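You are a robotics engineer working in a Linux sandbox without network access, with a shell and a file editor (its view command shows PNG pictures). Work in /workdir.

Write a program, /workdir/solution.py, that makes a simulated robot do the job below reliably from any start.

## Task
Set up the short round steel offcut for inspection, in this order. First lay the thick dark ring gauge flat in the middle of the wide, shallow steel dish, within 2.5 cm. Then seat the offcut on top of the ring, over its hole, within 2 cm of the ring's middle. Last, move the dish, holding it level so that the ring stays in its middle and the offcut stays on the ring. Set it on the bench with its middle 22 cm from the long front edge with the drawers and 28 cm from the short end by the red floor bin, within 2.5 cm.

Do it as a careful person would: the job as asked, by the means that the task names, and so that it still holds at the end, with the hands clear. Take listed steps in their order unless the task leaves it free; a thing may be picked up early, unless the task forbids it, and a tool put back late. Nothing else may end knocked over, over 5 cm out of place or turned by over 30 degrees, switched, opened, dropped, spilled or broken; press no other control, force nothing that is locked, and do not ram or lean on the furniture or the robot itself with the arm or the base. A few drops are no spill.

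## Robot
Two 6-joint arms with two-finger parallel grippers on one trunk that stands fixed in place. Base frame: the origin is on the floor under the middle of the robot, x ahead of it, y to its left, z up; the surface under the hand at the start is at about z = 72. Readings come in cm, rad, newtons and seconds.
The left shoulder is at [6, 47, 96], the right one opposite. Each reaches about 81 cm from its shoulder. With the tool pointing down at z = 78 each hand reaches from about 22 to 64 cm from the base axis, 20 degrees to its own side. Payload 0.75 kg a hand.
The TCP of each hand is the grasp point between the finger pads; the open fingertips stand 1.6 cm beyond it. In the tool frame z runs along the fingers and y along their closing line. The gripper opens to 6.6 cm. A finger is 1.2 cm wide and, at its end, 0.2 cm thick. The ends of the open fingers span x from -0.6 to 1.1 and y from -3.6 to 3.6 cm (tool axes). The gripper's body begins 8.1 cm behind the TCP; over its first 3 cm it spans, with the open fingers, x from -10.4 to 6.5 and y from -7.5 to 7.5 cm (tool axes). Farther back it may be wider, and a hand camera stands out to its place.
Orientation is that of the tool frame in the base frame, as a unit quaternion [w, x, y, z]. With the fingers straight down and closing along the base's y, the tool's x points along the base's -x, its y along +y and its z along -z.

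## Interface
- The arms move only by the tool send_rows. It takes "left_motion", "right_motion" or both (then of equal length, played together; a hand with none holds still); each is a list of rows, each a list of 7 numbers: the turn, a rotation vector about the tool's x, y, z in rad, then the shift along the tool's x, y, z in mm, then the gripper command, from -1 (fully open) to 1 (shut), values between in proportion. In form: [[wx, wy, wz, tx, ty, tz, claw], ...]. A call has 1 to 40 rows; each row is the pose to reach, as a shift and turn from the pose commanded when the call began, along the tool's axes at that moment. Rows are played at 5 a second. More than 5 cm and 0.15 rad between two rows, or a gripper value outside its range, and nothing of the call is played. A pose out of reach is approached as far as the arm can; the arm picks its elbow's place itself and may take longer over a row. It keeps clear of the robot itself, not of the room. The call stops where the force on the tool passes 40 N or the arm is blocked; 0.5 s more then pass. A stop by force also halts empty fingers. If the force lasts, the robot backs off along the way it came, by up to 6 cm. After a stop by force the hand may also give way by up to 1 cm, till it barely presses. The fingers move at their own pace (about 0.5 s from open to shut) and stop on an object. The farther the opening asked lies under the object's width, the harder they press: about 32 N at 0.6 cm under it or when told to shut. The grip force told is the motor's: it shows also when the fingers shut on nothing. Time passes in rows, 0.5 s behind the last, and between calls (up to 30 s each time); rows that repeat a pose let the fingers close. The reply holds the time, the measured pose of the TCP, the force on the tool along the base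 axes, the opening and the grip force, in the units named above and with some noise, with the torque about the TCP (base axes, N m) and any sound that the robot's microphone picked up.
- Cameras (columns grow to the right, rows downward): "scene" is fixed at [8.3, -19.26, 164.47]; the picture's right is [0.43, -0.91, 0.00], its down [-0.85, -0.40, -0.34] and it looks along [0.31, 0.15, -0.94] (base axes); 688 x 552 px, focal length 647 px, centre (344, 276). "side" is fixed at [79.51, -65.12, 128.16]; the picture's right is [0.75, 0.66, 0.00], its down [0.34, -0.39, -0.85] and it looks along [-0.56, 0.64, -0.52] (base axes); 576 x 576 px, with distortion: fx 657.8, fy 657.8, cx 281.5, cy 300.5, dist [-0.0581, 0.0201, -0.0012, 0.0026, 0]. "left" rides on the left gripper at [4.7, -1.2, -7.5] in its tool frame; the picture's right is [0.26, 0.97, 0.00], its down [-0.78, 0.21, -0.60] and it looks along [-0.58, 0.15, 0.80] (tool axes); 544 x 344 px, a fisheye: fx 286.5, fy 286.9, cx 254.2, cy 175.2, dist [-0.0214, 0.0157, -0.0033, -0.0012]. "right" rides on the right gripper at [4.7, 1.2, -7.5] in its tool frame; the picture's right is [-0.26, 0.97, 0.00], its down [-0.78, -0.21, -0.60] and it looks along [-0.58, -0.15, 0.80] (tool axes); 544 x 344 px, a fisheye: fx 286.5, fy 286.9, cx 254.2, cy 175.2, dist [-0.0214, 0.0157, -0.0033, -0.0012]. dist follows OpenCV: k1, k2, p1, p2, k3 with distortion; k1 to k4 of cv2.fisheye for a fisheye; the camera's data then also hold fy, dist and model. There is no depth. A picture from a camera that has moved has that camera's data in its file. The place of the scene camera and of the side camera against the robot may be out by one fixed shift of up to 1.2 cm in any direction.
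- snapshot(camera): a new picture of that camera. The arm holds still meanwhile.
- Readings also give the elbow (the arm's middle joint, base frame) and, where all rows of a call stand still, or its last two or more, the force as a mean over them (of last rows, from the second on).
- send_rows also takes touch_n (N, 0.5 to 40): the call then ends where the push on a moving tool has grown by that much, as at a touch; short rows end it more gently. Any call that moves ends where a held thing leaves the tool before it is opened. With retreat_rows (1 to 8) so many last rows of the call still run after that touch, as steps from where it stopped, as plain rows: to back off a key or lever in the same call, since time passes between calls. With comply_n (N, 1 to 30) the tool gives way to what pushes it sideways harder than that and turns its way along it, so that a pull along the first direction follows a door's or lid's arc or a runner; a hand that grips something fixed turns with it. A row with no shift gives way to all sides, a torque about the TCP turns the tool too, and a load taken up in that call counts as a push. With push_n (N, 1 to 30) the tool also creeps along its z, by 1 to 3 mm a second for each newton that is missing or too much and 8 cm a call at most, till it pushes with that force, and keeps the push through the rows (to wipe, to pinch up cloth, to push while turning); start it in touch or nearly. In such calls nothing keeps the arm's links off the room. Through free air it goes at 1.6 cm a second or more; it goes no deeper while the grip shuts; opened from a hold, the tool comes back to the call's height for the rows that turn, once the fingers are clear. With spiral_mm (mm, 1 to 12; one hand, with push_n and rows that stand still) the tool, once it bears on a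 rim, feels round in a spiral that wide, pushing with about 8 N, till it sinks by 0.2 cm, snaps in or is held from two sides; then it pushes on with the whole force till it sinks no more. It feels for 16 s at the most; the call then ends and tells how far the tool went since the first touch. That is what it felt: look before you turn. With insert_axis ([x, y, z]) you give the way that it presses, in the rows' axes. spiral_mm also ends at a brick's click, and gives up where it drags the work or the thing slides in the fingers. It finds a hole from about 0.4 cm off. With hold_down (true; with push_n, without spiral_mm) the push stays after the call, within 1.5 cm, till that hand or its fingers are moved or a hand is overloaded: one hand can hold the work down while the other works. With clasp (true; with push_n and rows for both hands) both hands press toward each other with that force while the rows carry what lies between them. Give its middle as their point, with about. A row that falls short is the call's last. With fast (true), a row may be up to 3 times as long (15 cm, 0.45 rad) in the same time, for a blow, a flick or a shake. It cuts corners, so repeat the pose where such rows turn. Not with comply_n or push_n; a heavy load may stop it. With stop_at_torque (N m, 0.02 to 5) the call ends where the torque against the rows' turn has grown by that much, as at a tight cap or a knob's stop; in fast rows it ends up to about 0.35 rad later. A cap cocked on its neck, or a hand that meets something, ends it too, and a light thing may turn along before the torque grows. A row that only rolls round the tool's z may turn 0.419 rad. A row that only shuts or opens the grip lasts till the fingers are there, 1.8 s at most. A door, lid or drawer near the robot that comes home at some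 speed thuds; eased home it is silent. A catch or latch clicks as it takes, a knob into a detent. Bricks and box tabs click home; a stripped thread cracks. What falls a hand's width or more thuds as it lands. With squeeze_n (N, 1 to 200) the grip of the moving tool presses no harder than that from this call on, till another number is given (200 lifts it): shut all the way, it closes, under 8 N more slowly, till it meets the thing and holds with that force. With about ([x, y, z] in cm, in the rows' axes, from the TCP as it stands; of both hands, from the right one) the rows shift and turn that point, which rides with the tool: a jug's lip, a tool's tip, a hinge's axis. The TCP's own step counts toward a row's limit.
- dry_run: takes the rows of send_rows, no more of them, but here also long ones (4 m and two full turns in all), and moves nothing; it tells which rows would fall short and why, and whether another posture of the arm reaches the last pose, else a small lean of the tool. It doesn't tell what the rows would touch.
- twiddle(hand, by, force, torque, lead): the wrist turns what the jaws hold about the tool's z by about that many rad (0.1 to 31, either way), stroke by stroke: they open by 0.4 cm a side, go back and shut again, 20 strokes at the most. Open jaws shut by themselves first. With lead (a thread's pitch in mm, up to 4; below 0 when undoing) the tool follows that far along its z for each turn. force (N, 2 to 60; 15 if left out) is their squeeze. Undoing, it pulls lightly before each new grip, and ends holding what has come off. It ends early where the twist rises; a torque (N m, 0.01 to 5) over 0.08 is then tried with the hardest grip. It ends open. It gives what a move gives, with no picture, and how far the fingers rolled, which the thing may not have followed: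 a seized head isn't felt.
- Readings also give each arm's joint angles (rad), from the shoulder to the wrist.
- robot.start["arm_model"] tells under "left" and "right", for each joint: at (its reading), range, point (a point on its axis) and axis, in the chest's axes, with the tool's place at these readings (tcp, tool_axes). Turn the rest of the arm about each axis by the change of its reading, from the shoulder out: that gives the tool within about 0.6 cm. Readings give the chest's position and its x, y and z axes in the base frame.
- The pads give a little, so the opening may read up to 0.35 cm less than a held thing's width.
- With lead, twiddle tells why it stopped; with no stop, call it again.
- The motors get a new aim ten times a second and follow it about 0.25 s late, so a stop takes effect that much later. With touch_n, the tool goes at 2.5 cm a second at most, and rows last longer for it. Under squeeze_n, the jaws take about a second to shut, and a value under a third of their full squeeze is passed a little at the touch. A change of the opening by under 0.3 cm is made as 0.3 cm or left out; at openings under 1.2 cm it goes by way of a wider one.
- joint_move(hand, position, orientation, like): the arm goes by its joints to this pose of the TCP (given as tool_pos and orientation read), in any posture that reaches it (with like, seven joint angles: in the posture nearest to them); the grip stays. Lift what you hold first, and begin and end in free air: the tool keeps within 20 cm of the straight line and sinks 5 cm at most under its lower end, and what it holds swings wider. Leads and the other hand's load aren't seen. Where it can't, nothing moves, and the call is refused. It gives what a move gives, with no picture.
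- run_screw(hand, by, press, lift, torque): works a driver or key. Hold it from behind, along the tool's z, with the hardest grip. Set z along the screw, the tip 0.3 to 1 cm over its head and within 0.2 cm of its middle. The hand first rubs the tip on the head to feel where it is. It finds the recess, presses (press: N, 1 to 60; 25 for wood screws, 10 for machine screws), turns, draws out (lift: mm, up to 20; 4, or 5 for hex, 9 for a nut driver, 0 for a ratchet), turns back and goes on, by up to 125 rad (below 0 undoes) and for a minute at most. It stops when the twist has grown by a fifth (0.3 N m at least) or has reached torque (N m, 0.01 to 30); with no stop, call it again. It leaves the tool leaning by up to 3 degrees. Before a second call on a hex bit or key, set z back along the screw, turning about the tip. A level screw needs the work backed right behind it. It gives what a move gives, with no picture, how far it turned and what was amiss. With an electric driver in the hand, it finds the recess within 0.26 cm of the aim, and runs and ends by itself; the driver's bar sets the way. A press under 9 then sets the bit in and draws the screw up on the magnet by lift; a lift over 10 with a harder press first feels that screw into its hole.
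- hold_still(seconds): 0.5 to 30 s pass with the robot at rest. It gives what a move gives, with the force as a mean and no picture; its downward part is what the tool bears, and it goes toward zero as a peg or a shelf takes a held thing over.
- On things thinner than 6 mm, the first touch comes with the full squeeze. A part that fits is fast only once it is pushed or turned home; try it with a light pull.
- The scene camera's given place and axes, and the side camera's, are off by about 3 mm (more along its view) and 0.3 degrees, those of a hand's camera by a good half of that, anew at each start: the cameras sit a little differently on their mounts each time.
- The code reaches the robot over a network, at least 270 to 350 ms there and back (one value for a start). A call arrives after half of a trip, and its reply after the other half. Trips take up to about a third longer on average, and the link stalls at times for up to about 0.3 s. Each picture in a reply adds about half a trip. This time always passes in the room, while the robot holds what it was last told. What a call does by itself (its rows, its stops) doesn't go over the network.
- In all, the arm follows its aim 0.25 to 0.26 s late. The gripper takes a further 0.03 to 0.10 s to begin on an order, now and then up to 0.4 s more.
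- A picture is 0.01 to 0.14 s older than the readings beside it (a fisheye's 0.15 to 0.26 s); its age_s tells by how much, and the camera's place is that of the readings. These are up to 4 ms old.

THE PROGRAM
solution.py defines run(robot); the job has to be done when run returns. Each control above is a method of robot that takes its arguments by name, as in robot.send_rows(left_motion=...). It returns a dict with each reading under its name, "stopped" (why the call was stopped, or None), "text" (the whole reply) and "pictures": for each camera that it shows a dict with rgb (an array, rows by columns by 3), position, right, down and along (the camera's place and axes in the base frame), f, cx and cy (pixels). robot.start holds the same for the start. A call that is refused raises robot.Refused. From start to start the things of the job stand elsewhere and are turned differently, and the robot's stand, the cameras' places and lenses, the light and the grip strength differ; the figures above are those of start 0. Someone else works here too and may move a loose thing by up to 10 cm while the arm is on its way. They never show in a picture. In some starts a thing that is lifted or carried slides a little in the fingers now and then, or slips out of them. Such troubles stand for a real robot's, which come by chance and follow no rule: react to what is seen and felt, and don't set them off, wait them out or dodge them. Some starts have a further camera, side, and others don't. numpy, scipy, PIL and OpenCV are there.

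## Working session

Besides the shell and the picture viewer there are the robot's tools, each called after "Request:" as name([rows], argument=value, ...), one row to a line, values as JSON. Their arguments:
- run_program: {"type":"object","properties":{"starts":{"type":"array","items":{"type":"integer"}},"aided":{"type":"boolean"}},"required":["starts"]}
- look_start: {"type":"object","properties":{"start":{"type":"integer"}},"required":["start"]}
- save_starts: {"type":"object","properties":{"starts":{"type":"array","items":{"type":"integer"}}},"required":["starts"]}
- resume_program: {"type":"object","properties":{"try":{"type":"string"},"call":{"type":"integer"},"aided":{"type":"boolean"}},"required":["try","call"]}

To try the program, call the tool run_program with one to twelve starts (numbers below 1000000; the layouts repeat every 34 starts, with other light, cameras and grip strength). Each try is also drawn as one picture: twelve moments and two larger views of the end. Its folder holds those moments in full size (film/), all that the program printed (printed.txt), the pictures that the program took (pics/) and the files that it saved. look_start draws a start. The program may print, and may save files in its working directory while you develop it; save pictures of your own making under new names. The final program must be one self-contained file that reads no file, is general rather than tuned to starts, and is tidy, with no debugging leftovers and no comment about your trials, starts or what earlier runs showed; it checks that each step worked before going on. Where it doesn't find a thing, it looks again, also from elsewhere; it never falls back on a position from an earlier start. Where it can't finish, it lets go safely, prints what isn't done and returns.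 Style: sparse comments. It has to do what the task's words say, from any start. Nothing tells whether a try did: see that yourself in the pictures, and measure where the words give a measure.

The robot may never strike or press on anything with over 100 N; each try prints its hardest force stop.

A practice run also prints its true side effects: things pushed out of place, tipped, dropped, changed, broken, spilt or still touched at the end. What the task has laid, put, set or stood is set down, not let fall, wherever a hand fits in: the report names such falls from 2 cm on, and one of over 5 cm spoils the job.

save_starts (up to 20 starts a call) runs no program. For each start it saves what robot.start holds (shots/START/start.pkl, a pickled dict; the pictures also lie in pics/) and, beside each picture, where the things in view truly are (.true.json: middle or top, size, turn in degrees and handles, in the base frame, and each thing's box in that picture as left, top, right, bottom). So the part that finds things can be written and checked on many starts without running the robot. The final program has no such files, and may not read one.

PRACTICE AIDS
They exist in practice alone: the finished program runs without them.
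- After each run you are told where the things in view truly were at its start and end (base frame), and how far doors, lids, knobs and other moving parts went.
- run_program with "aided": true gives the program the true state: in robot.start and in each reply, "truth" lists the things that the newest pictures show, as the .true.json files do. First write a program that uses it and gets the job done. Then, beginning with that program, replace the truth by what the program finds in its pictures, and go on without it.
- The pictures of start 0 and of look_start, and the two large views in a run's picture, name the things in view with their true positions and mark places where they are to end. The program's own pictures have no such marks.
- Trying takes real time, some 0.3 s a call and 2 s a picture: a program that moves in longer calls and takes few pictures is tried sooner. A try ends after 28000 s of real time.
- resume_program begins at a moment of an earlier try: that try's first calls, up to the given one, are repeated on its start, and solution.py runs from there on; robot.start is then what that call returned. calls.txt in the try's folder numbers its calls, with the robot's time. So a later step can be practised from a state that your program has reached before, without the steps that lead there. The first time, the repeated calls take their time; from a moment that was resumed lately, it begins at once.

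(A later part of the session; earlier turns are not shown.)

```bash
cd /workdir; sed -n 1,520p solution.py
```

```text
"""Stacks the ring gauge and the offcut in the steel dish, then carries the dish to its place.

Lengths are in cm and angles in rad. The scene camera's picture of the bench top serves as a map;
each hand picture is matched to it, which tells where that hand truly is.
"""
import copy
from contextlib import suppress
from dataclasses import dataclass, replace
from functools import partial
from itertools import takewhile
from typing import Callable

import cv2
import numpy as np
from scipy.ndimage import median_filter
from scipy.optimize import least_squares
from scipy.spatial import cKDTree
from scipy.spatial.transform import Rotation

FROM_FRONT, FROM_END = 22.0, 28.0
BENCH_Z = 72.0
BENCH_LOW, BENCH_HIGH = np.array([14.0, -75.0]), np.array([68.0, 40.0])
DISH_R, DISH_H, FLOOR_R, FLOOR_H = 7.38, 4.1, 6.3, 1.45
WALL_R, WALL_SLOPE, MOST_DROOP = 6.68, np.radians(18), np.radians(12)
RING_R, RING_H, HOLE_R = 2.53, 2.4, 1.1
CUT_R, CUT_H, LYING_R = 0.98, 1.4, 1.08

FULL_OPENING, WRIST_BACK, WRIST_REACH = 6.6, 20.0, 58.0
PLATFORM_X, PLATFORM_TOP = 18.0, 83.5
DEAD_BAND = np.radians([0.35, 1.7, 0.0, 0.85, 0.55, 0.55, 0.35])
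SKEW_SPREAD = np.repeat([0.015, 0.045, 0.005, 0.2, 0.9], (4, 3, 3, 3, 3))
FINGER = np.array([(s * x, y, z) for s in (1, -1) for x, y, z in
                   ((0.6, 0, 1.6), (0.6, 0.3, 1.6), (1.3, 0, -2), (1.9, 0, -5), (2.0, 3, -3.5), (2.2, 4.3, -6.5))])
BODY = np.array([(x, s * y, z) for s in (1, -1) for z in (-7.5, -11) for x, y in
                 ((6.5, 2.5), (2, 7.5), (-2, 7.5), (-10.4, 2.5))])
DOWN = np.diag([-1.0, 1.0, -1.0])
UP, TCP = np.array([0.0, 0.0, 1.0]), np.zeros(3)

TRAVEL_Z = 87.0
LOW_LIFT, HIGH_LIFT = 3.0, 4.9
LANDING_LIFT, DISH_LIFT, DISH_HOP = 0.6, 1.4, 1.1
SEAT_OFFSET = 0.8  # keeps the offcut from tipping into the hole's chamfer
HEADING_STEP, EASY_LEAN = np.radians([15, 22])
TIP_LEANS, TIP_RISE = np.radians([-30, 20]), 0.6
ROUNDS, SEARCHES, RETRIES = 24, 3, 8


class Setback(Exception):
    """A step did not work; the bench has to be looked at anew."""


class Missing(Setback):
    """A thing was not found anywhere on the bench."""


def turn(vector):
    return Rotation.from_rotvec(vector).as_matrix()


def turn_of(matrix):
    return Rotation.from_matrix(matrix).as_rotvec()


def orientation(angles):
    """Tool axes for a heading, a forward lean and a leftward lean of the fingers."""
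    heading, lean, side = angles
    return Rotation.from_euler("ZXY", (heading, side, -lean)).as_matrix() @ DOWN


def apart(a, b):
    return float(np.hypot(a[0] - b[0], a[1] - b[1]))


def circle(count):
    angles = np.linspace(0, 2 * np.pi, count, endpoint=False)
    return np.stack([np.cos(angles), np.sin(angles)], -1)


def blur(image, sigma):
    return cv2.GaussianBlur(image, (0, 0), sigma)


def sample(image, pixels):
    pixels = pixels.astype(np.float32)
    return cv2.remap(image, pixels[..., 0], pixels[..., 1], cv2.INTER_LINEAR, borderMode=cv2.BORDER_REPLICATE)


# Pictures

class View:
    """A picture with its camera."""

    def __init__(self, picture):
        self.lens = picture
        self.place = np.array(picture["position"], float)
        self.axes = np.array([picture[k] for k in ("right", "down", "along")], float)
        self.fisheye = picture.get("model") == "fisheye"
        self.rgb = picture["rgb"].astype(np.float32)
        self.grey = np.log(blur(self.rgb.mean(2), 0.6) + 8)
        self.free = np.pad(np.ones(np.array(self.grey.shape) - 4, np.float32), 2)
        self.slope = np.hypot(*np.gradient(blur(self.grey, 1.0)))
        busy = (self.slope > 0.035) | (blur(self.rgb, 1.0).max(2) > 245)
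        if self.fisheye:
            busy |= self.grey < np.log(50)
        self.plain = 1 - cv2.dilate(busy.astype(np.float32), np.ones((5, 5)))

    def moved(self, error, pivot):
        other = copy.copy(self)
        other.place = pivot + error[3:] + turn(error[:3]) @ (self.place - pivot)
        other.axes = self.axes @ turn(error[:3]).T
        return other

    def without(self, points):
        """The same view with the convex body around these points masked out."""
        other = copy.copy(self)
        mask = np.zeros_like(self.free)
        cv2.fillConvexPoly(mask, cv2.convexHull(self.project(points).astype(np.int32)), 1)
        other.free = self.free * (1 - cv2.dilate(mask, np.ones((9, 9))))
        return other

    def bend(self, angle):
        k, t = self.lens["dist"], angle * angle
        return 1 + t * (k[0] + t * (k[1] + t * (k[2] + t * k[3])))

    def project(self, points):
        x, y, z = np.moveaxis((points - self.place) @ self.axes.T, -1, 0)
        if self.fisheye:
            r = np.hypot(x, y) + 1e-9
            angle = np.minimum(np.arctan2(r, z), 1.5)
            scale = angle * self.bend(angle) / r
        else:
            scale = 1 / np.maximum(z, 1e-3)
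        c = self.lens
        return np.stack([c["cx"] + c["f"] * x * scale, c["cy"] + c.get("fy", c["f"]) * y * scale], -1)

    def flat(self, image, origin, shape, step, z):
        """The image laid out on the level plane z, rows along x, and where that plane is seen."""
        x, y = np.indices(shape) * step + np.reshape(origin, (2, 1, 1))
        points = np.stack([x, y, np.full_like(x, z)], -1)
        pixels = self.project(points)
        steep = self.place[2] - z > 0.4 * np.linalg.norm(points - self.place, axis=-1)
        return sample(image, pixels), steep & (sample(self.free, pixels) > 0.99)


class BenchMap:
    """The fine specks of the bench top, against which hand pictures are located."""

    STEP, ORIGIN, SHAPE = 0.15, np.array([0.0, -100.0]), (600, 1120)
    PATCH, WINDOW = 15, 420

    def __init__(self):
        self.specks = np.zeros(self.SHAPE, np.float32)
        self.known = np.zeros(self.SHAPE, bool)

    def texture(self, view, origin, shape):
        layers, seen = view.flat(np.dstack([view.grey, view.plain]), origin, shape, self.STEP, BENCH_Z)
        mask = (seen & (layers[..., 1] > 0.99)).astype(np.float32)

        def smooth(image, width):
            return blur(image * mask, width / self.STEP) / (blur(mask, width / self.STEP) + 1e-4)

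        fine = (smooth(layers[..., 0], 0.15) - smooth(layers[..., 0], 0.6)) * mask
        return np.clip(fine / np.sqrt(smooth(fine * fine, 2.0) + 1e-6), -3, 3), mask > 0

    def add(self, view):
        specks, seen = self.texture(view, self.ORIGIN, self.SHAPE)
        new = seen & ~self.known
        self.specks[new] = specks[new]
        self.known |= new

    def match(self, view, search):
        """Places on the bench, and for each how well its patch fits the map at every shift."""
        middle = view.place[:2] + 12 * view.axes[2, :2]
        corner = np.rint((middle - self.ORIGIN) / self.STEP).astype(int) - self.WINDOW // 2
        specks, seen = self.texture(view, self.ORIGIN + corner * self.STEP, (self.WINDOW,) * 2)
        n, m = self.PATCH, self.PATCH + search
        places, fits = [], []
        for i in range(n, self.WINDOW - n, n):
            for j in range(n, self.WINDOW - n, n):
                u, v = corner + (i, j)
                patch = np.s_[i - n:i + n + 1, j - n:j + n + 1]
                if not (m <= u < self.SHAPE[0] - m and m <= v < self.SHAPE[1] - m) or seen[patch].mean() < 0.6:
                    continue
                if self.known[u - n:u + n + 1, v - n:v + n + 1].mean() > 0.4:
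                    around = self.specks[u - m:u + m + 1, v - m:v + m + 1]
                    fits.append(cv2.matchTemplate(around, specks[patch], cv2.TM_CCORR) / specks[patch].size)
                    places.append([*(self.ORIGIN + self.STEP * np.array([u, v])), BENCH_Z])
        return np.array(places), np.array(fits)

    def locate(self, view, pivot, guess, spread):
        """The turn about the pivot and the shift that lay the view onto the map, or None."""
        error = guess.copy()
        wide = spread[0] > 0.03
        for search, slack in ((40, 3.0), (10, 2.0), (5, 1.0), (4, 0.8))[0 if wide else 1:]:
            now = view.moved(error, pivot)
            places, fits = self.match(now, search)
            if len(places) < 15:
                return None
            rays = places - now.place
            slide = np.zeros((len(places), 2, 6))
            for k, axis in enumerate(np.eye(3)):
                for column, motion in ((k, np.cross(axis, places - pivot - error[3:])), (k + 3, axis[None])):
                    slide[:, :, column] = (motion - rays * motion[:, 2:] / rays[:, 2:])[:, :2] / self.STEP
            shifts = np.array([peak_of(fit, np.unravel_index(fit.argmax(), fit.shape)) for fit in fits]) - search
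            weight = np.clip(fits.max((1, 2)), 0.01, 1)
            start = self.consensus(slide, shifts, weight, fits, spread) if search > 10 else np.zeros(6)

            def misfit(step):
                miss = np.linalg.norm(slide @ step - shifts, axis=1) / slack
                return np.r_[np.sqrt(weight * np.arctan(miss ** 2) + 1e-9), 0.5 * (error + step - guess) / spread]

            step = least_squares(misfit, start, x_scale=spread).x
            error += step
        agree = np.linalg.norm(slide @ step - shifts, axis=1) < 1.2
        return error if agree.sum() >= max(14, 0.25 * len(agree)) else None

    @staticmethod
    def consensus(slide, shifts, weight, fits, spread):
        votes = np.array([np.maximum(blur(fit, 1.0), 0) ** 2 for fit in fits])
        count, search = len(fits), fits.shape[1] // 2
        random = np.random.default_rng(0)
        best, most = np.zeros(6), 0
        for _ in range(800):
            three = random.choice(count, 3, replace=False, p=weight ** 4 / np.sum(weight ** 4))
            A = slide[three].reshape(6, 6) * spread
            step = np.linalg.solve(A.T @ A + 2 * np.eye(6), A.T @ shifts[three].ravel())
            cells = np.clip(np.rint(slide @ (step * spread)).astype(int) + search, 0, 2 * search)
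            total = votes[np.arange(count), cells[:, 0], cells[:, 1]].sum()
            if total > most and np.abs(step).max() < 3.2:
                best, most = step * spread, total
        return best


def peak_of(score, cell):
    """The place of a peak, to a fraction of a cell."""
    low = np.maximum(np.array(cell) - 2, 0)
    weight = np.maximum(score[low[0]:cell[0] + 3, low[1]:cell[1] + 3] - score[cell] + 0.25 * abs(score[cell]), 1e-12)
    return low + (np.indices(weight.shape) * weight).sum((1, 2)) / weight.sum()


class Sheet:
    """The edges that a view shows on a level plane."""

    def __init__(self, view, low, high, z, finest=0.04):
        pixel = np.linalg.norm(np.r_[(low + high) / 2, BENCH_Z + 3] - view.place) / view.lens["f"]
        self.origin, self.step = low, float(np.clip(pixel, max(finest, (high - low).max() / 700), 0.12))
        shape = tuple(np.ceil((high - low) / self.step).astype(int) + 1)
        layers, seen = view.flat(np.dstack([view.grey, view.rgb]), low, shape, self.step, z)
        self.grey, rgb = blur(layers[..., 0], 0.8), layers[..., 1:]
        self.tint = (rgb.max(2) - rgb.min(2)) / (rgb.max(2) + 20)
        self.seen = cv2.erode(seen.astype(np.float32), np.ones((5, 5)))
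        gx, gy = np.gradient(self.grey)
        size = np.hypot(gx, gy) + 1e-9
        self.ux, self.uy = gx / size, gy / size
        self.edge = self.seen * size ** 2 / (size ** 2 + 0.015 ** 2)

    def band(self, inner, outer):
        n = int(outer / self.step) + 2
        x, y = np.mgrid[-n:n + 1, -n:n + 1] * self.step
        r = np.hypot(x, y)
        weight = np.clip(np.minimum(r - inner, outer - r) / self.step + 0.5, 0, 1)
        return weight / weight.sum(), np.arctan2(y, x)

    @staticmethod
    def sum(image, kernel):
        return cv2.filter2D(image, cv2.CV_32F, kernel.astype(np.float32), borderType=cv2.BORDER_CONSTANT)

    def mean(self, image, inner, outer):
        kernel = self.band(inner, outer)[0]
        return self.sum(image * self.seen, kernel) / np.maximum(self.sum(self.seen, kernel), 1e-3)

    def circle(self, radius, width, sign=0, least=0.55):
        """How well a circle fits round each cell; sign 1 is bright inside, -1 dark inside, 0 either."""
        kernel, angle = self.band(radius - width / 2, radius + width / 2)
        if sign:
            a, b = -sign * self.ux, -sign * self.uy
        else:
            a, b, angle = self.ux ** 2 - self.uy ** 2, 2 * self.ux * self.uy, 2 * angle
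        fit = self.sum(a * self.edge, kernel * np.cos(angle)) + self.sum(b * self.edge, kernel * np.sin(angle))
        return np.maximum(fit, 0) / np.maximum(self.sum(self.seen, kernel), least)

    def peaks(self, score, margin, count):
        m = int(margin / self.step)
        cells = np.argwhere(((score == cv2.dilate(score, np.ones((9, 9)))) & (score > 0.1))[m:-m, m:-m]) + m
        cells = sorted(map(tuple, cells), key=lambda cell: -score[cell])[:count]
        return [(self.origin + self.step * peak_of(score, cell), float(score[cell])) for cell in cells]


def trace(view, middle, z, radius, sign):
    """Fits a circle to the edge near it; gives its middle and the share of it that fits."""
    out = circle(48)
    pixel = np.linalg.norm(np.r_[middle, z] - view.place) / view.lens["f"]
    radii = radius + np.linspace(-1, 1, 21) * max(0.2, 2 * pixel)

    def along(image, r):
        xy = middle + out[:, None] * r[:, None]
        return sample(image, view.project(np.dstack([xy, np.full(xy.shape[:2], z)])))

    step = along(view.grey, radii - pixel) - along(view.grey, radii + pixel)
    step = step * sign if sign else np.abs(step)
    best, seen = step.argmax(1), along(view.free, radii).min(1) > 0.99
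    good = seen & (step.max(1) > 0.045) & (best > 0) & (best < 20)
    basis, offset, weight = np.c_[out, np.ones(48)], radii[best] - radius, 1.0 * good
    for scale in (3, 2, 1, 0.7, 0.7):
        fit = np.linalg.solve(basis.T * weight @ basis + np.diag([0.5, 0.5, 1]), basis.T * weight @ offset)
        weight = good / (1 + ((offset - basis @ fit) / (scale * max(pixel, 0.06))) ** 4)
    return middle + fit[:2], weight.sum() / max(seen.sum(), 26)


def dish_candidates(view, low, high, foot):
    pad = DISH_R + 1.5
    top, floor = (Sheet(view, low - pad, high + pad, foot + z, 0.08) for z in (DISH_H, FLOOR_H))
    least = 0.3 if view.fisheye else 0.5
    fit = np.sqrt(top.circle(DISH_R, 0.45, least=least) * floor.circle(FLOOR_R, 0.35, least=least))
    alone = np.clip(1.15 - top.circle(DISH_R + 0.8, 0.5, least=least), 0, 1)
    shine = top.mean(top.grey, 3.5, 6) - top.mean(top.grey, 7.8, 9)
    return top.peaks(1.3 * fit * alone * np.clip(1.2 + 2 * shine, 0, 1), pad, 1)


def ring_candidates(view, low, high, foot):
    pad, z = RING_R + 0.5, foot + RING_H
    sheet = Sheet(view, low - pad, high + pad, z)
    fit = np.sqrt(sheet.circle(RING_R, 0.2) * sheet.circle(HOLE_R, 0.25, -1))
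    plain = np.clip(1.3 - sheet.mean(sheet.edge, 1.6, 2.1), 0, 1)
    grey = np.clip(2.5 - 5 * sheet.mean(sheet.tint, 1.4, 2.3), 0, 1)
    found = [(*trace(view, xy, z, RING_R, 0), score) for xy, score in sheet.peaks(fit * plain * grey, pad, 3)]
    return [(xy, np.sqrt(share * score)) for xy, share, score in found]


def bedded_ring_candidates(view, low, high, foot):
    pad, z = RING_R + 1.5, foot + RING_H
    sheet = Sheet(view, low - pad, high + pad, z)
    dark = np.clip(0.7 + 2 * (sheet.mean(sheet.grey, 3.2, 4) - sheet.mean(sheet.grey, 1.7, 2.4)), 0, 1)
    fit = sheet.circle(RING_R, 0.2)
    found = [(*trace(view, xy, z, RING_R, 0), score) for xy, score in sheet.peaks(fit * dark, pad, 3)]
    return [(xy, np.sqrt(share * score)) for xy, share, score in found]


def offcut_candidates(view, low, high, foot):
    pad, z = 3.0, foot + CUT_H
    sheet = Sheet(view, low - pad, high + pad, z)
    fit = sheet.circle(CUT_R, 2 * sheet.step, 1)
    plain = np.clip((1.7 if view.fisheye else 1.35) - sheet.mean(sheet.edge, 1.9, 3.0), 0, 1)
    grey = np.clip(2.5 - 5 * sheet.mean(sheet.tint, -1, 0.8), 0, 1)
    found = [(*trace(view, xy, z, CUT_R, 1), score) for xy, score in sheet.peaks(fit * plain * grey, pad, 8)]
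    return [(xy, share * score) for xy, share, score in found]


def lying_candidates(axis, view, low, high, foot):
    """The offcut on its side with its axis at this heading, by its outline and the streaks of light along it."""
    pad, z = 3.0, foot + LYING_R
    sheet = Sheet(view, low - pad, high + pad, z, 0.08)
    rows, columns = np.indices(sheet.grey.shape, np.float32)
    way = np.exp(1j * axis)
    # Complex numbers in the offcut's own axes; 'shear' is how far a point seems to shift for each cm of height.
    shear = (complex(*sheet.origin - view.place[:2]) + sheet.step * (rows + 1j * columns)) / way / (view.place[2] - z)
    edges = sheet.edge * ((sheet.ux + 1j * sheet.uy) / way) ** 2
    layers = np.dstack([edges.real, edges.imag, sheet.seen]).astype(np.float32)

    def fit(marks):
        total, seen = 0, 0
        for point, tangent in marks:
            shift = point * way / sheet.step
            found = sample(layers, np.dstack([columns + shift.imag, rows + shift.real]))
            total -= ((found[..., 0] + 1j * found[..., 1]) * np.conj(tangent) / tangent).real
            seen += found[..., 2]
        return np.maximum(total, 0) / np.maximum(seen, 0.55 * len(marks))

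    flank = LYING_R * (1j + shear.imag * shear) / np.hypot(1, shear.imag)
    bulge, along = np.sign(shear.real) * shear, np.linspace(-0.4, 0.4, 5) * CUT_H
    sides = fit([(x + side * flank, 1) for x in along for side in (1, -1)])
    streaks = fit([(x + side * flank + 0.5 * shear, 1) for x in along[1:4] for side in (-0.5, -0.25, 0.25, 0.5)])
    ends = fit([(end * (CUT_H / 2 + LYING_R * (1j * np.sin(t) + np.cos(t) * bulge)), 1j * np.cos(t) - np.sin(t) * bulge)
                for t in np.linspace(-0.9, 0.9, 5) for end in (1, -1)])
    grey = np.clip(2.5 - 5 * sheet.mean(sheet.tint, -1, 0.8), 0, 1)
    steep = np.clip(1.25 - 0.5 * np.abs(shear), 0, 1)
    return sheet.peaks((np.cbrt(sides * streaks * ends) * grey * steep).astype(np.float32), pad, 3)


def find_clutter(view):
    """Points of the bench at which the view shows sharp edges, not just stains or shadows."""
    step = 0.4
    shape = tuple(((BENCH_HIGH - BENCH_LOW + (8, 0)) / step).astype(int))
    slope, seen = view.flat(cv2.dilate(view.slope, np.ones((5, 5))), BENCH_LOW, shape, step, BENCH_Z + 1)
    busy = cv2.morphologyEx((seen & (slope > 0.065)).astype(np.uint8), cv2.MORPH_OPEN, np.ones((4, 4)))
    return BENCH_LOW + step * np.argwhere(busy)


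def find_edge(view, low, high, axis, inward):
    """The innermost long, sharp, straight edge across this axis: a point on it and its inward normal."""
    step, low = 0.15, np.array(low)
    grey, seen = view.flat(view.grey, low, tuple(((high - low) / step).astype(int)), step, BENCH_Z)
    grey = np.moveaxis(blur(grey, 1.0), axis, 0)
    seen = np.moveaxis(cv2.erode(seen.astype(np.float32), np.ones((7, 7))), axis, 0)
    rise = np.gradient(grey, axis=0)
    rise -= median_filter(rise, (17, 1))
    sharp = seen * rise ** 2 / (rise ** 2 + 0.015 ** 2)
    rows, columns = np.indices(sharp.shape)
    slopes = np.linspace(-0.14, 0.14, 57)
    fit = []
    for slope in slopes:
        pixels = np.dstack([columns, rows + slope * (columns - columns.mean())])
        fit.append(sample(sharp, pixels).sum(1) / np.maximum(sample(seen, pixels).sum(1), 14 / step))
    fit = np.array(fit, np.float32)
    cells = np.argwhere((fit == cv2.dilate(fit, np.ones((113, 13)))) & (fit > 0.5))
    if not len(cells):
        return None
    k, row = peak_of(fit, tuple(cells[np.argmax(inward * cells[:, 1])]))
    point, normal = (low + high) / 2, np.full(2, -np.interp(k, range(len(slopes)), slopes))
    point[axis], normal[axis] = low[axis] + step * row, 1
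    return point, inward * normal / np.linalg.norm(normal)


# Things

@dataclass(frozen=True)
class Thing:
    name: str
    candidates: Callable
    radius: float
    height: float
    gap: float  # opening of the fingers on the way in
    widths: tuple  # openings that mean it is held
    tips: float  # height of the fingertips over its foot
    seat: float = 0.0  # height at which it bears another thing
    room: float = 0.0  # how far from its middle that thing may lie
    faint: float = 0.35  # least score that confirms it where it was seen before
    axis: float = None  # heading of its axis, if it lies on its side

    def sightings(self, view, foot, reach):
        """Where the middle of its foot might be, around this one and at the same height, with scores."""
        found = self.candidates(view, foot[:2] - reach, foot[:2] + reach, foot[2])
        return [(np.r_[xy, foot[2]], score) for xy, score in found]

    def find(self, view, foot, reach, least):
        foot, score = max(self.sightings(view, foot, reach), key=lambda sighting: sighting[1], default=(None, 0))
        return foot if score >= least else None

    def track(self, view, foot):
        """Where it lies now, or None; a faint match counts only close to where it was."""
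        found = self.find(view, foot, 3.0, 0.6)
        return self.find(view, foot, 1.0, self.faint) if found is None else found

    def held_by(self, arm):
        return arm.claw == 1 and self.widths[0] < arm.opening < self.widths[1]

    def outline(self, foot):
        rim = (self.radius + 0.1) * np.c_[circle(36), np.zeros(36)]
        return foot + np.r_[rim, rim + self.height * UP]


DISH = Thing("dish", dish_candidates, radius=7.5, height=4.2, gap=3.4, widths=(0.08, 1.2), tips=1.65,
             seat=FLOOR_H, room=FLOOR_R - 0.5)
RING = Thing("ring", ring_candidates, radius=RING_R, height=RING_H, gap=FULL_OPENING, widths=(4.5, 5.6), tips=0.45,
             seat=RING_H, room=RING_R)
BEDDED_RING = replace(RING, candidates=bedded_ring_candidates)
OFFCUT = Thing("offcut", offcut_candidates, radius=1.1, height=CUT_H, gap=4.6, widths=(1.6, 2.5), tips=0.3, faint=0.22)
LYING = [Thing("offcut", partial(lying_candidates, axis), radius=1.25, height=2 * LYING_R, gap=3.6, widths=(1.0, 2.7),
               tips=0.3, faint=0.45, axis=axis) for axis in HEADING_STEP * np.arange(12)]
STACK = (DISH, RING, OFFCUT)


# Arms

class Arm:
    """One arm. Its places are those of the bench map: the readings set right by 'error'.

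    That error follows from the 'skew' (offsets of the joints, of the tool and of the map),
    which a Kalman filter learns from the hand's pictures.
    """

    def __init__(self, robot, side, bench):
        self.robot, self.side, self.bench = robot, side, bench
        self.model = {k: np.array(v, float) for k, v in robot.start["arm_model"][side].items()}
        self.chest = np.array(robot.start["chest position"], float)
        self.shoulder = self.chest + self.model["point"][1]
        self.skew, self.doubt, self.sure = np.zeros(16), np.diag(SKEW_SPREAD ** 2), False
        self.slack, self.claw, self.easy_reach = np.zeros(7), -1.0, 50.0
        self.read(robot.start)

    def read(self, reply):
        w, *xyz = reply[self.side + "_orientation"]
        self.read_axes = Rotation.from_quat([*xyz, w]).as_matrix()
        self.read_place = np.array(reply[self.side + "_tool_pos"], float)
        self.joints = np.array(reply[self.side + "_joint angles"], float)
        self.opening, self.force = reply[self.side + "_opening"], reply[self.side + "_force"]
        self.error = self.sensitivity(self.joints) @ self.skew

    @property
    def axes(self):
        return turn(self.error[:3]) @ self.read_axes

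    @property
    def angles(self):
        heading, side, lean = Rotation.from_matrix(self.axes @ DOWN).as_euler("ZXY")
        bearing = self.bearing(self.point())
        return np.array([bearing + (heading - bearing + np.pi) % (2 * np.pi) - np.pi, -lean, side])

    def point(self, at=TCP):
        return self.read_place + self.error[3:] + at @ self.axes.T

    def bearing(self, place):
        return np.arctan2(*(place[:2] - self.shoulder[:2])[::-1])

    def forward(self, joints):
        R, t, axes, points = np.eye(3), self.chest, [], []
        for axis, point, angle in zip(self.model["axis"], self.model["point"], joints - self.model["at"]):
            axes.append(R @ axis)
            points.append(t + R @ point)
            R = R @ turn(axis * angle)
            t = points[-1] - R @ point
        tcp = t + R @ self.model["tcp"]
        jacobian = np.c_[np.cross(axes, tcp - np.array(points)), WRIST_BACK * np.array(axes)].T
        return tcp, R @ self.model["tool_axes"].T, jacobian

    def sensitivity(self, joints):
        _, R, J = self.forward(joints)
        return np.c_[np.r_[J[3:] / WRIST_BACK, J[:3]], np.kron(np.eye(2), R), np.eye(6)[:, 3:]]

    def solve(self, place, axes, joints):
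```

```bash
cd /workdir; sed -n 520,860p solution.py
```

```text
    def solve(self, place, axes, joints):
        for _ in range(2):
            tcp, R, J = self.forward(joints)
            miss = np.r_[place - tcp, WRIST_BACK * turn_of(axes @ R.T)]
            joints = joints + J.T @ np.linalg.solve(J @ J.T + 0.3 * np.eye(6), miss)
        return joints

    def strain(self, place, angles, at, heavy=False):
        """How awkward a pose is; infinite if out of reach or too near the robot's platform."""
        R = orientation(angles)
        tcp = place - R @ at
        wrist = tcp - self.skew[-3:] - WRIST_BACK * R[:, 2] - self.shoulder
        body = tcp - self.skew[-3:] + BODY @ R.T
        room = np.maximum(body[:, 0] - PLATFORM_X, body[:, 2] - PLATFORM_TOP - 3).min()
        reach = np.linalg.norm(wrist)
        if reach > WRIST_REACH or np.hypot(*wrist[:2]) < 19 or room < 0.8:
            return np.inf
        return (0.06 * max(reach - self.easy_reach + 10 * heavy, 25 - reach, 0) ** 2 + 0.3 * max(3.5 - room, 0) ** 2
                + 0.3 * abs(angles[0] - self.bearing(tcp)))

    def play(self, rows, **options):
        try:
            reply = self.robot.send_rows(**{self.side + "_motion": np.array(rows, float).tolist()}, **options)
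        except self.robot.Refused as refusal:
            raise Setback(f"the {self.side} arm refused a move: {refusal}") from refusal
        before = self.joints
        self.read(reply)
        self.doubt[:13, :13] += np.diag((0.15 * SKEW_SPREAD[:13]) ** 2) * min(np.abs(self.joints - before).max(), 1)
        if reply["stopped"]:
            self.slack[:] = 0
            self.easy_reach -= 2 * ("force" in reply["stopped"])
            raise Setback(f"the {self.side} arm {reply['stopped']}")

    def follow(self, path):
        """Goes through poses, commanding each joint beyond its dead band the way that it moves."""
        tcp, R, _ = self.forward(self.joints)
        offset, twist = tcp - self.read_place, R @ self.read_axes.T
        first, lead = self.joints, self.slack.copy()
        origin, frame, _ = self.forward(first + lead)
        joints, held, rows = first, first.copy(), []
        for place, axes in path:
            for _ in range(2):
                error = self.sensitivity(joints) @ self.skew
                joints = self.solve(place - error[3:] + offset, twist @ turn(-error[:3]) @ axes, joints)
            moves = np.abs(joints - held) > 0.0015
            lead[moves] = (np.sign(joints - held) * DEAD_BAND / 2)[moves]
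            held[moves] = joints[moves]
            tcp, R, _ = self.forward(held + lead)
            rows.append([*turn_of(frame.T @ R), *(10 * (tcp - origin) @ frame), self.claw])
        self.play(rows + rows[-1:] * 2)
        stuck = np.abs(self.joints - first) < 0.003
        lag = held + lead - self.joints
        self.slack = np.where(stuck, np.clip(lag, -DEAD_BAND / 2, DEAD_BAND / 2), lead)
        if abs(self.force[2]) > 17:  # a straining shoulder is not urged any harder
            self.slack[1] = lag[1]

    def go(self, place, angles=None, at=TCP, pace=2.6, within=0.5, tries=2):
        """Takes the tool's point 'at' straight to a place, by so many cm a row."""
        place = np.array(place, float)
        angles = self.angles if angles is None else np.array(angles, float)
        for _ in range(6):
            start, begin = self.point(at), self.angles
            way, swing = np.linalg.norm(place - start), np.linalg.norm(angles - begin)
            if not tries or (way < within and swing < 0.02 + 0.04 * within):
                return
            count = int(max((way + swing * np.linalg.norm(at)) / pace, swing / min(0.085, 0.06 * pace))) + 1
            path = []
            for share in np.arange(1, min(count, 36) + 1) / count:
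                axes = orientation(begin + share * (angles - begin))
                path.append((start + share * (place - start) - axes @ at, axes))
            self.follow(path)
            tries -= count <= 36

    def fingers(self, opening):
        self.claw = 1 - 2 * opening / FULL_OPENING
        self.play([[0, 0, 0, 0, 0, 0, self.claw]] * 3)

    def touch_down(self, force):
        self.play([[0, 0, 0, 0, 0, 0, self.claw]] * 6, push_n=force, insert_axis=(-UP @ self.axes).tolist())

    def back_off(self, z, pace=2.6):
        """Draws back along the fingers till the hand is that high."""
        along = self.axes[:, 2]
        if self.point()[2] < z - 1:
            self.go(self.point() + along * (z - self.point()[2]) / along[2], pace=pace, tries=1)

    def travel(self, place, angles, at=TCP):
        """Goes to a pose by way of a safe height."""
        tcp = np.array(place) - orientation(angles) @ at
        if apart(tcp, self.point()) > 3 or abs(angles[0] - self.angles[0]) > 0.3:
            self.back_off(TRAVEL_Z)
            self.go([*tcp[:2], max(tcp[2], TRAVEL_Z)], angles, tries=1)
        self.go(place, angles, at, within=1.2)

    def park(self):
        place = self.shoulder + (30, np.sign(self.shoulder[1]) * 14, 0)
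        if np.linalg.norm(self.point() - place) > 5:
            self.travel(place, (self.bearing(place), 0, 0))

    def inspect(self, place):
        """A picture of this place on the bench from above, or None if the hand can't get there."""
        at = np.array([-4.2, 0.0, 17.0])
        headings = self.bearing(place) + np.radians(range(-90, 91, 30))
        poses = [(heading, lean, 0) for heading in headings for lean in (-0.2, 0, 0.2, 0.4)]
        costs = [self.strain(place, angles, at) + 5 * (angles[1] + 0.2) ** 2 for angles in poses]
        if np.isinf(min(costs)):
            return None
        self.travel(place, poses[np.argmin(costs)], at)
        return self.look()

    def look(self):
        """A picture from the hand, set right by the bench map; it also corrects the hand's pose."""
        view = View(self.robot.snapshot(camera=self.side)["pictures"][self.side])
        for sign in (1, -1):
            finger = (FINGER + (0, self.opening / 2, 0)) * (1, sign, 1)
            view = view.without(self.read_place + finger @ self.read_axes.T)
        A = self.sensitivity(self.joints)
        doubt = A @ self.doubt @ A.T + np.diag(np.repeat([0.005, 0.1], 3) ** 2)
        near, far = np.repeat([0.015, 0.3], 3), np.repeat([0.05, 1.0], 3)
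        for spread in (near, far)[0 if (np.diag(doubt) < near ** 2).all() else 1:]:
            error = self.bench.locate(view, self.read_place, self.error, spread)
            self.sure = error is not None
            if self.sure:
                gain = self.doubt @ A.T @ np.linalg.inv(doubt)
                self.skew = self.skew + gain @ (error - self.error)
                self.doubt = self.doubt - gain @ A @ self.doubt
                self.error = A @ self.skew
                break
        view = view.moved(self.error, self.read_place)
        return view


class Balance:
    """Follows how the dish turns in the pinch, by where the hand's camera sees the ring in it."""

    PIVOT = np.array([0.0, 0.0, 1.3])

    def __init__(self, arm, view, at, ring_top):
        disc = np.mgrid[-3.2:3.2:0.2, -3.2:3.2:0.2, :1].reshape(3, -1).T
        points = ring_top + disc[np.linalg.norm(disc, axis=1) < 3.2]
        pattern = self.detail(view, points[None])[0]
        self.arm, self.at, self.pattern = arm, at, pattern[pattern != 0]
        self.points = (points[pattern != 0] - arm.point(self.PIVOT)) @ arm.axes

    @staticmethod
    def detail(view, points):
        return sample(view.free * np.tanh((blur(view.grey, 1.0) - blur(view.grey, 4.0)) / 0.1), view.project(points))

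    def measure(self):
        """The droop and the dish's foot in tool axes; None if the ring isn't recognised."""
        view = self.arm.look()
        spins = np.moveaxis(np.radians(np.mgrid[-20:21, :1, -15:16]), 0, -1)[:, 0]
        points = self.points @ turn(spins.reshape(-1, 3)).transpose(0, 2, 1)
        seen = self.detail(view, self.arm.point(self.PIVOT + points))
        fit = seen @ self.pattern / (np.linalg.norm(seen, axis=1) * np.linalg.norm(self.pattern) + 1e-6)
        spin = spins.reshape(-1, 3)[fit.argmax()]
        self.pattern = (self.pattern + seen[fit.argmax()]) / 2
        return (spin[0], self.PIVOT + turn(spin) @ (self.at - self.PIVOT)) if fit.max() > 0.3 else None


# The job

@dataclass
class Move:
    """One hand's trip with a thing; 'at' is the middle of the thing's foot in tool axes."""
    arm: Arm
    thing: Thing
    source: np.ndarray
    target: np.ndarray
    at: np.ndarray
    take: tuple
    put: tuple
    cost: float


class Job:
    def __init__(self, robot):
        self.robot, self.bench = robot, BenchMap()
        self.arms = [Arm(robot, side, self.bench) for side in ("left", "right")]
        self.edges, self.goal, self.clutter = [], None, None
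        self.places, self.kinds = {}, {}
        self.handled, self.seated = False, False  # whether the offcut has been gripped, and put on the ring
        self.refuted, self.failed_grips = [], []

    def overview(self):
        for arm in self.arms:
            arm.park()
        scene = View(self.robot.snapshot(camera="scene")["pictures"]["scene"])
        self.bench.add(scene)
        return scene

    def measure_edge(self, poses, **where):
        """A bench edge on which two pictures of the left hand agree."""
        arm, edges = self.arms[0], []
        for place, heading in poses:
            arm.travel(place, (heading, 0, 0))
            view = arm.look()
            if not arm.sure:
                continue
            self.bench.add(view)
            edge = find_edge(view, **where)
            if edge is None:
                continue
            for other in edges:
                if abs((edge[0] - other[0]) @ edge[1]) < 0.7:
                    return np.mean([edge, other], axis=0)
            edges.append(edge)
        raise Setback("an edge of the bench can't be made out")

    def find_goal(self):
        self.overview()
        over_end = [((34, 8, 94), -0.2), ((38, 16, 92), 1.2), ((42, 20, 90), 1.4), ((36, 18, 94), -0.2)]
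        over_front = [((42, 14, 89), -3.0), ((45, 18, 90), -2.9), ((42, 10, 88), -3.2), ((46, 22, 88), -2.6)]
        end = self.measure_edge(over_end, low=(28.0, 22.0), high=(56.0, 56.0), axis=1, inward=-1)
        front = self.measure_edge(over_front, low=(8.0, -4.0), high=(34.0, 28.0), axis=0, inward=1)
        goal = np.linalg.solve([front[1], end[1]], [front[0] @ front[1] + FROM_FRONT, end[0] @ end[1] + FROM_END])
        self.edges, self.goal = [front, end], np.r_[goal, BENCH_Z]

    def can_lie(self, thing, foot):
        """Whether the thing would be on the bench, and on or beside each of those that belong under it."""
        for holder in takewhile(lambda other: other.name != thing.name, STACK):
            base = self.places.get(holder.name)
            if base is not None:
                on_it = apart(foot, base) < holder.room and foot[2] > base[2] + 1
                beside = apart(foot, base) > holder.room + thing.radius - 0.8
                if not (on_it or beside):
                    return False
        return all((foot[:2] - point) @ inward > 0 for point, inward in self.edges)

    def sightings_on(self, holder, thing, view):
        if holder.name not in self.places:
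            return []
        seat = self.places[holder.name] + holder.seat * UP
        return [found for found in thing.sightings(view, seat, holder.room) if apart(found[0], seat) < holder.room]

    def spot(self, view, middle, reach):
        """Notes what the view shows of the things not found yet."""
        # The dish's floor, seen through the ring's hole, looks much like a seated offcut.
        ways = [[(DISH, None, 0.4)],
                [(RING, None, 0.5), (BEDDED_RING, DISH, 0.5)],
                [(OFFCUT, None, 0.5), (OFFCUT, DISH, 0.5), (OFFCUT, RING, 0.45 if self.seated else 0.65)]]
        if view.fisheye and self.handled:
            ways.append([(kind, holder, 0.6) for kind in LYING for holder in (None, DISH)])
        for options in ways:
            name, best = options[0][0].name, 0
            if name in self.places and self.can_lie(self.kinds[name], self.places[name]):
                continue
            self.places.pop(name, None)
            refuted = [place for other, place in self.refuted if other == name and not view.fisheye]
            for kind, holder, least in options:
                found = self.sightings_on(holder, kind, view) if holder else kind.sightings(view, middle, reach)
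                for foot, score in found:
                    if score - least > best and self.can_lie(kind, foot) and all(apart(foot, p) > 1 for p in refuted):
                        self.places[name], self.kinds[name], best = foot, kind, score - least

    def survey(self):
        """Finds the three things, with the hands' cameras where the scene camera doesn't show them."""
        scene = self.overview()
        last, self.places = self.places, {}
        self.spot(scene, np.r_[(BENCH_LOW + BENCH_HIGH) / 2, BENCH_Z], (BENCH_HIGH - BENCH_LOW) / 2)
        aims = [place[:2] for name, place in last.items() if name not in self.places]
        aims += [self.places["dish"][:2]] if last and "dish" in self.places else []
        aims += [(x, y) for y in (-18, -34, -50, -64, -2, 14, 28) for x in (34, 52)]
        for aim in aims:
            if len(self.places) == 3:
                break
            aim = np.r_[aim, BENCH_Z]
            arm, other = sorted(self.arms, key=lambda arm: apart(arm.shoulder, aim))
            other.park()
            view = arm.inspect(aim)
            if view is not None:
                if arm.sure:
                    self.bench.add(view)
                self.spot(view, aim, 13)
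        for thing in STACK:
            if thing.name not in self.places:
                raise Missing(f"the {thing.name} can't be found")
            scene = scene.without(thing.outline(self.places[thing.name]))
        self.clutter = find_clutter(scene)

    def obstacles(self, thing):
        """The ground plan of all that might be in the way of this thing."""
        mine, points = self.places[thing.name], [self.clutter]
        for other in STACK:
            foot = self.places[other.name]
            on_it = apart(foot, mine) < thing.radius and foot[2] >= mine[2]
            if not on_it and foot[2] + other.height > mine[2] + 0.5:
                points.append(other.outline(foot)[:, :2])
        return cKDTree(np.concatenate(points))

    @staticmethod
    def crowding(obstacles, thing, a, b):
        return max(thing.radius + 1.5 - obstacles.query(np.linspace(a[:2], b[:2], 20))[0].min(), 0)

    @staticmethod
    def headings(arm, thing, foot, lean, side, at, obstacles, taking):
        """The headings that the hand might have with the thing at this place, and what each costs."""
        headings = HEADING_STEP * (np.rint(arm.bearing(foot) / HEADING_STEP) + np.arange(-8, 9))
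        sides, heavy = {side, side + np.sign(side) * MOST_DROOP}, thing is DISH and taking
        costs = np.max([[arm.strain(foot, (h, lean, s), at, heavy) for h in headings] for s in sides], axis=0)
        if taking or foot[2] < BENCH_Z + 1:
            fingers = [(0, s * (thing.gap / 2 + out), z) for s in (1, -1) for out, z in ((0.3, 1.6), (2, -2))] - at
            room = obstacles.query([(foot + fingers @ orientation((h, lean, side)).T)[:, :2] for h in headings])[0]
            costs += (np.maximum(2.5 - room, 0) ** 2).sum(1)
        return headings, costs

    def plan(self, arm, thing, source, target, obstacles, tipping=False):
        """The easiest way for this arm to take a thing from one place to another; its cost may be infinite."""
        if thing is DISH:
            grips = [(0, 0, side) for side in (WALL_SLOPE, -WALL_SLOPE)]
        elif tipping:
            grips = [(*TIP_LEANS, 0), (*TIP_LEANS[::-1], 0)]
        else:
            grips = [(lean, lean, 0) for lean in np.radians(range(-30, 31, 5))]
        moves = []
        for take_lean, put_lean, side in grips:
            depth = thing.tips + 0.5 + 0.3 * abs(np.sin(take_lean))
            at = (0, 0, 1.1) + (0, np.sign(side) * WALL_R, -depth) @ orientation((0, take_lean, side))
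            takes, take_costs = self.headings(arm, thing, source, take_lean, side, at, obstacles, True)
            puts, put_costs = self.headings(arm, thing, target, put_lean, side, at, obstacles, False)
            take_costs += [1.5 * self.failed_grips.count((arm, thing.name, heading)) for heading in takes]
            if tipping:  # it has to be taken across its round side
                take_costs[np.abs(np.sin(takes - thing.axis)) > 0.1] = np.inf
            swing = (0.5 if thing is DISH else 0.1) * np.abs(takes[:, None] - puts)
            leaning = 12 * take_lean ** 2 + 8 * (take_lean > EASY_LEAN)
            cost = take_costs[:, None] + put_costs + swing + leaning
            i, j = np.unravel_index(cost.argmin(), cost.shape)
            take, put = (takes[i], take_lean, side), (puts[j], put_lean, side)
            moves.append(Move(arm, thing, source, target, at, take, put, cost[i, j]))
        return min(moves, key=lambda move: move.cost)

    def stops(self):
        """Places on the bench that both hands may reach."""
        xs = [max(self.goal[0] + dx, PLATFORM_X + 13) for dx in (-10, -4, 2)]
        return [np.array([x, y, BENCH_Z]) for x in xs for y in (-16, -10, -4, 2, 8)]

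    def stand_up(self, thing):
        """The move that tips the lying offcut onto its face on the open bench, or first takes it there."""
        source, obstacles = self.places[thing.name], self.obstacles(thing)
        free = [stop for stop in self.stops() if obstacles.query(stop[:2])[0] > 8] or self.stops()
        ways = [(arm, stop) for arm in self.arms for stop in free]
```

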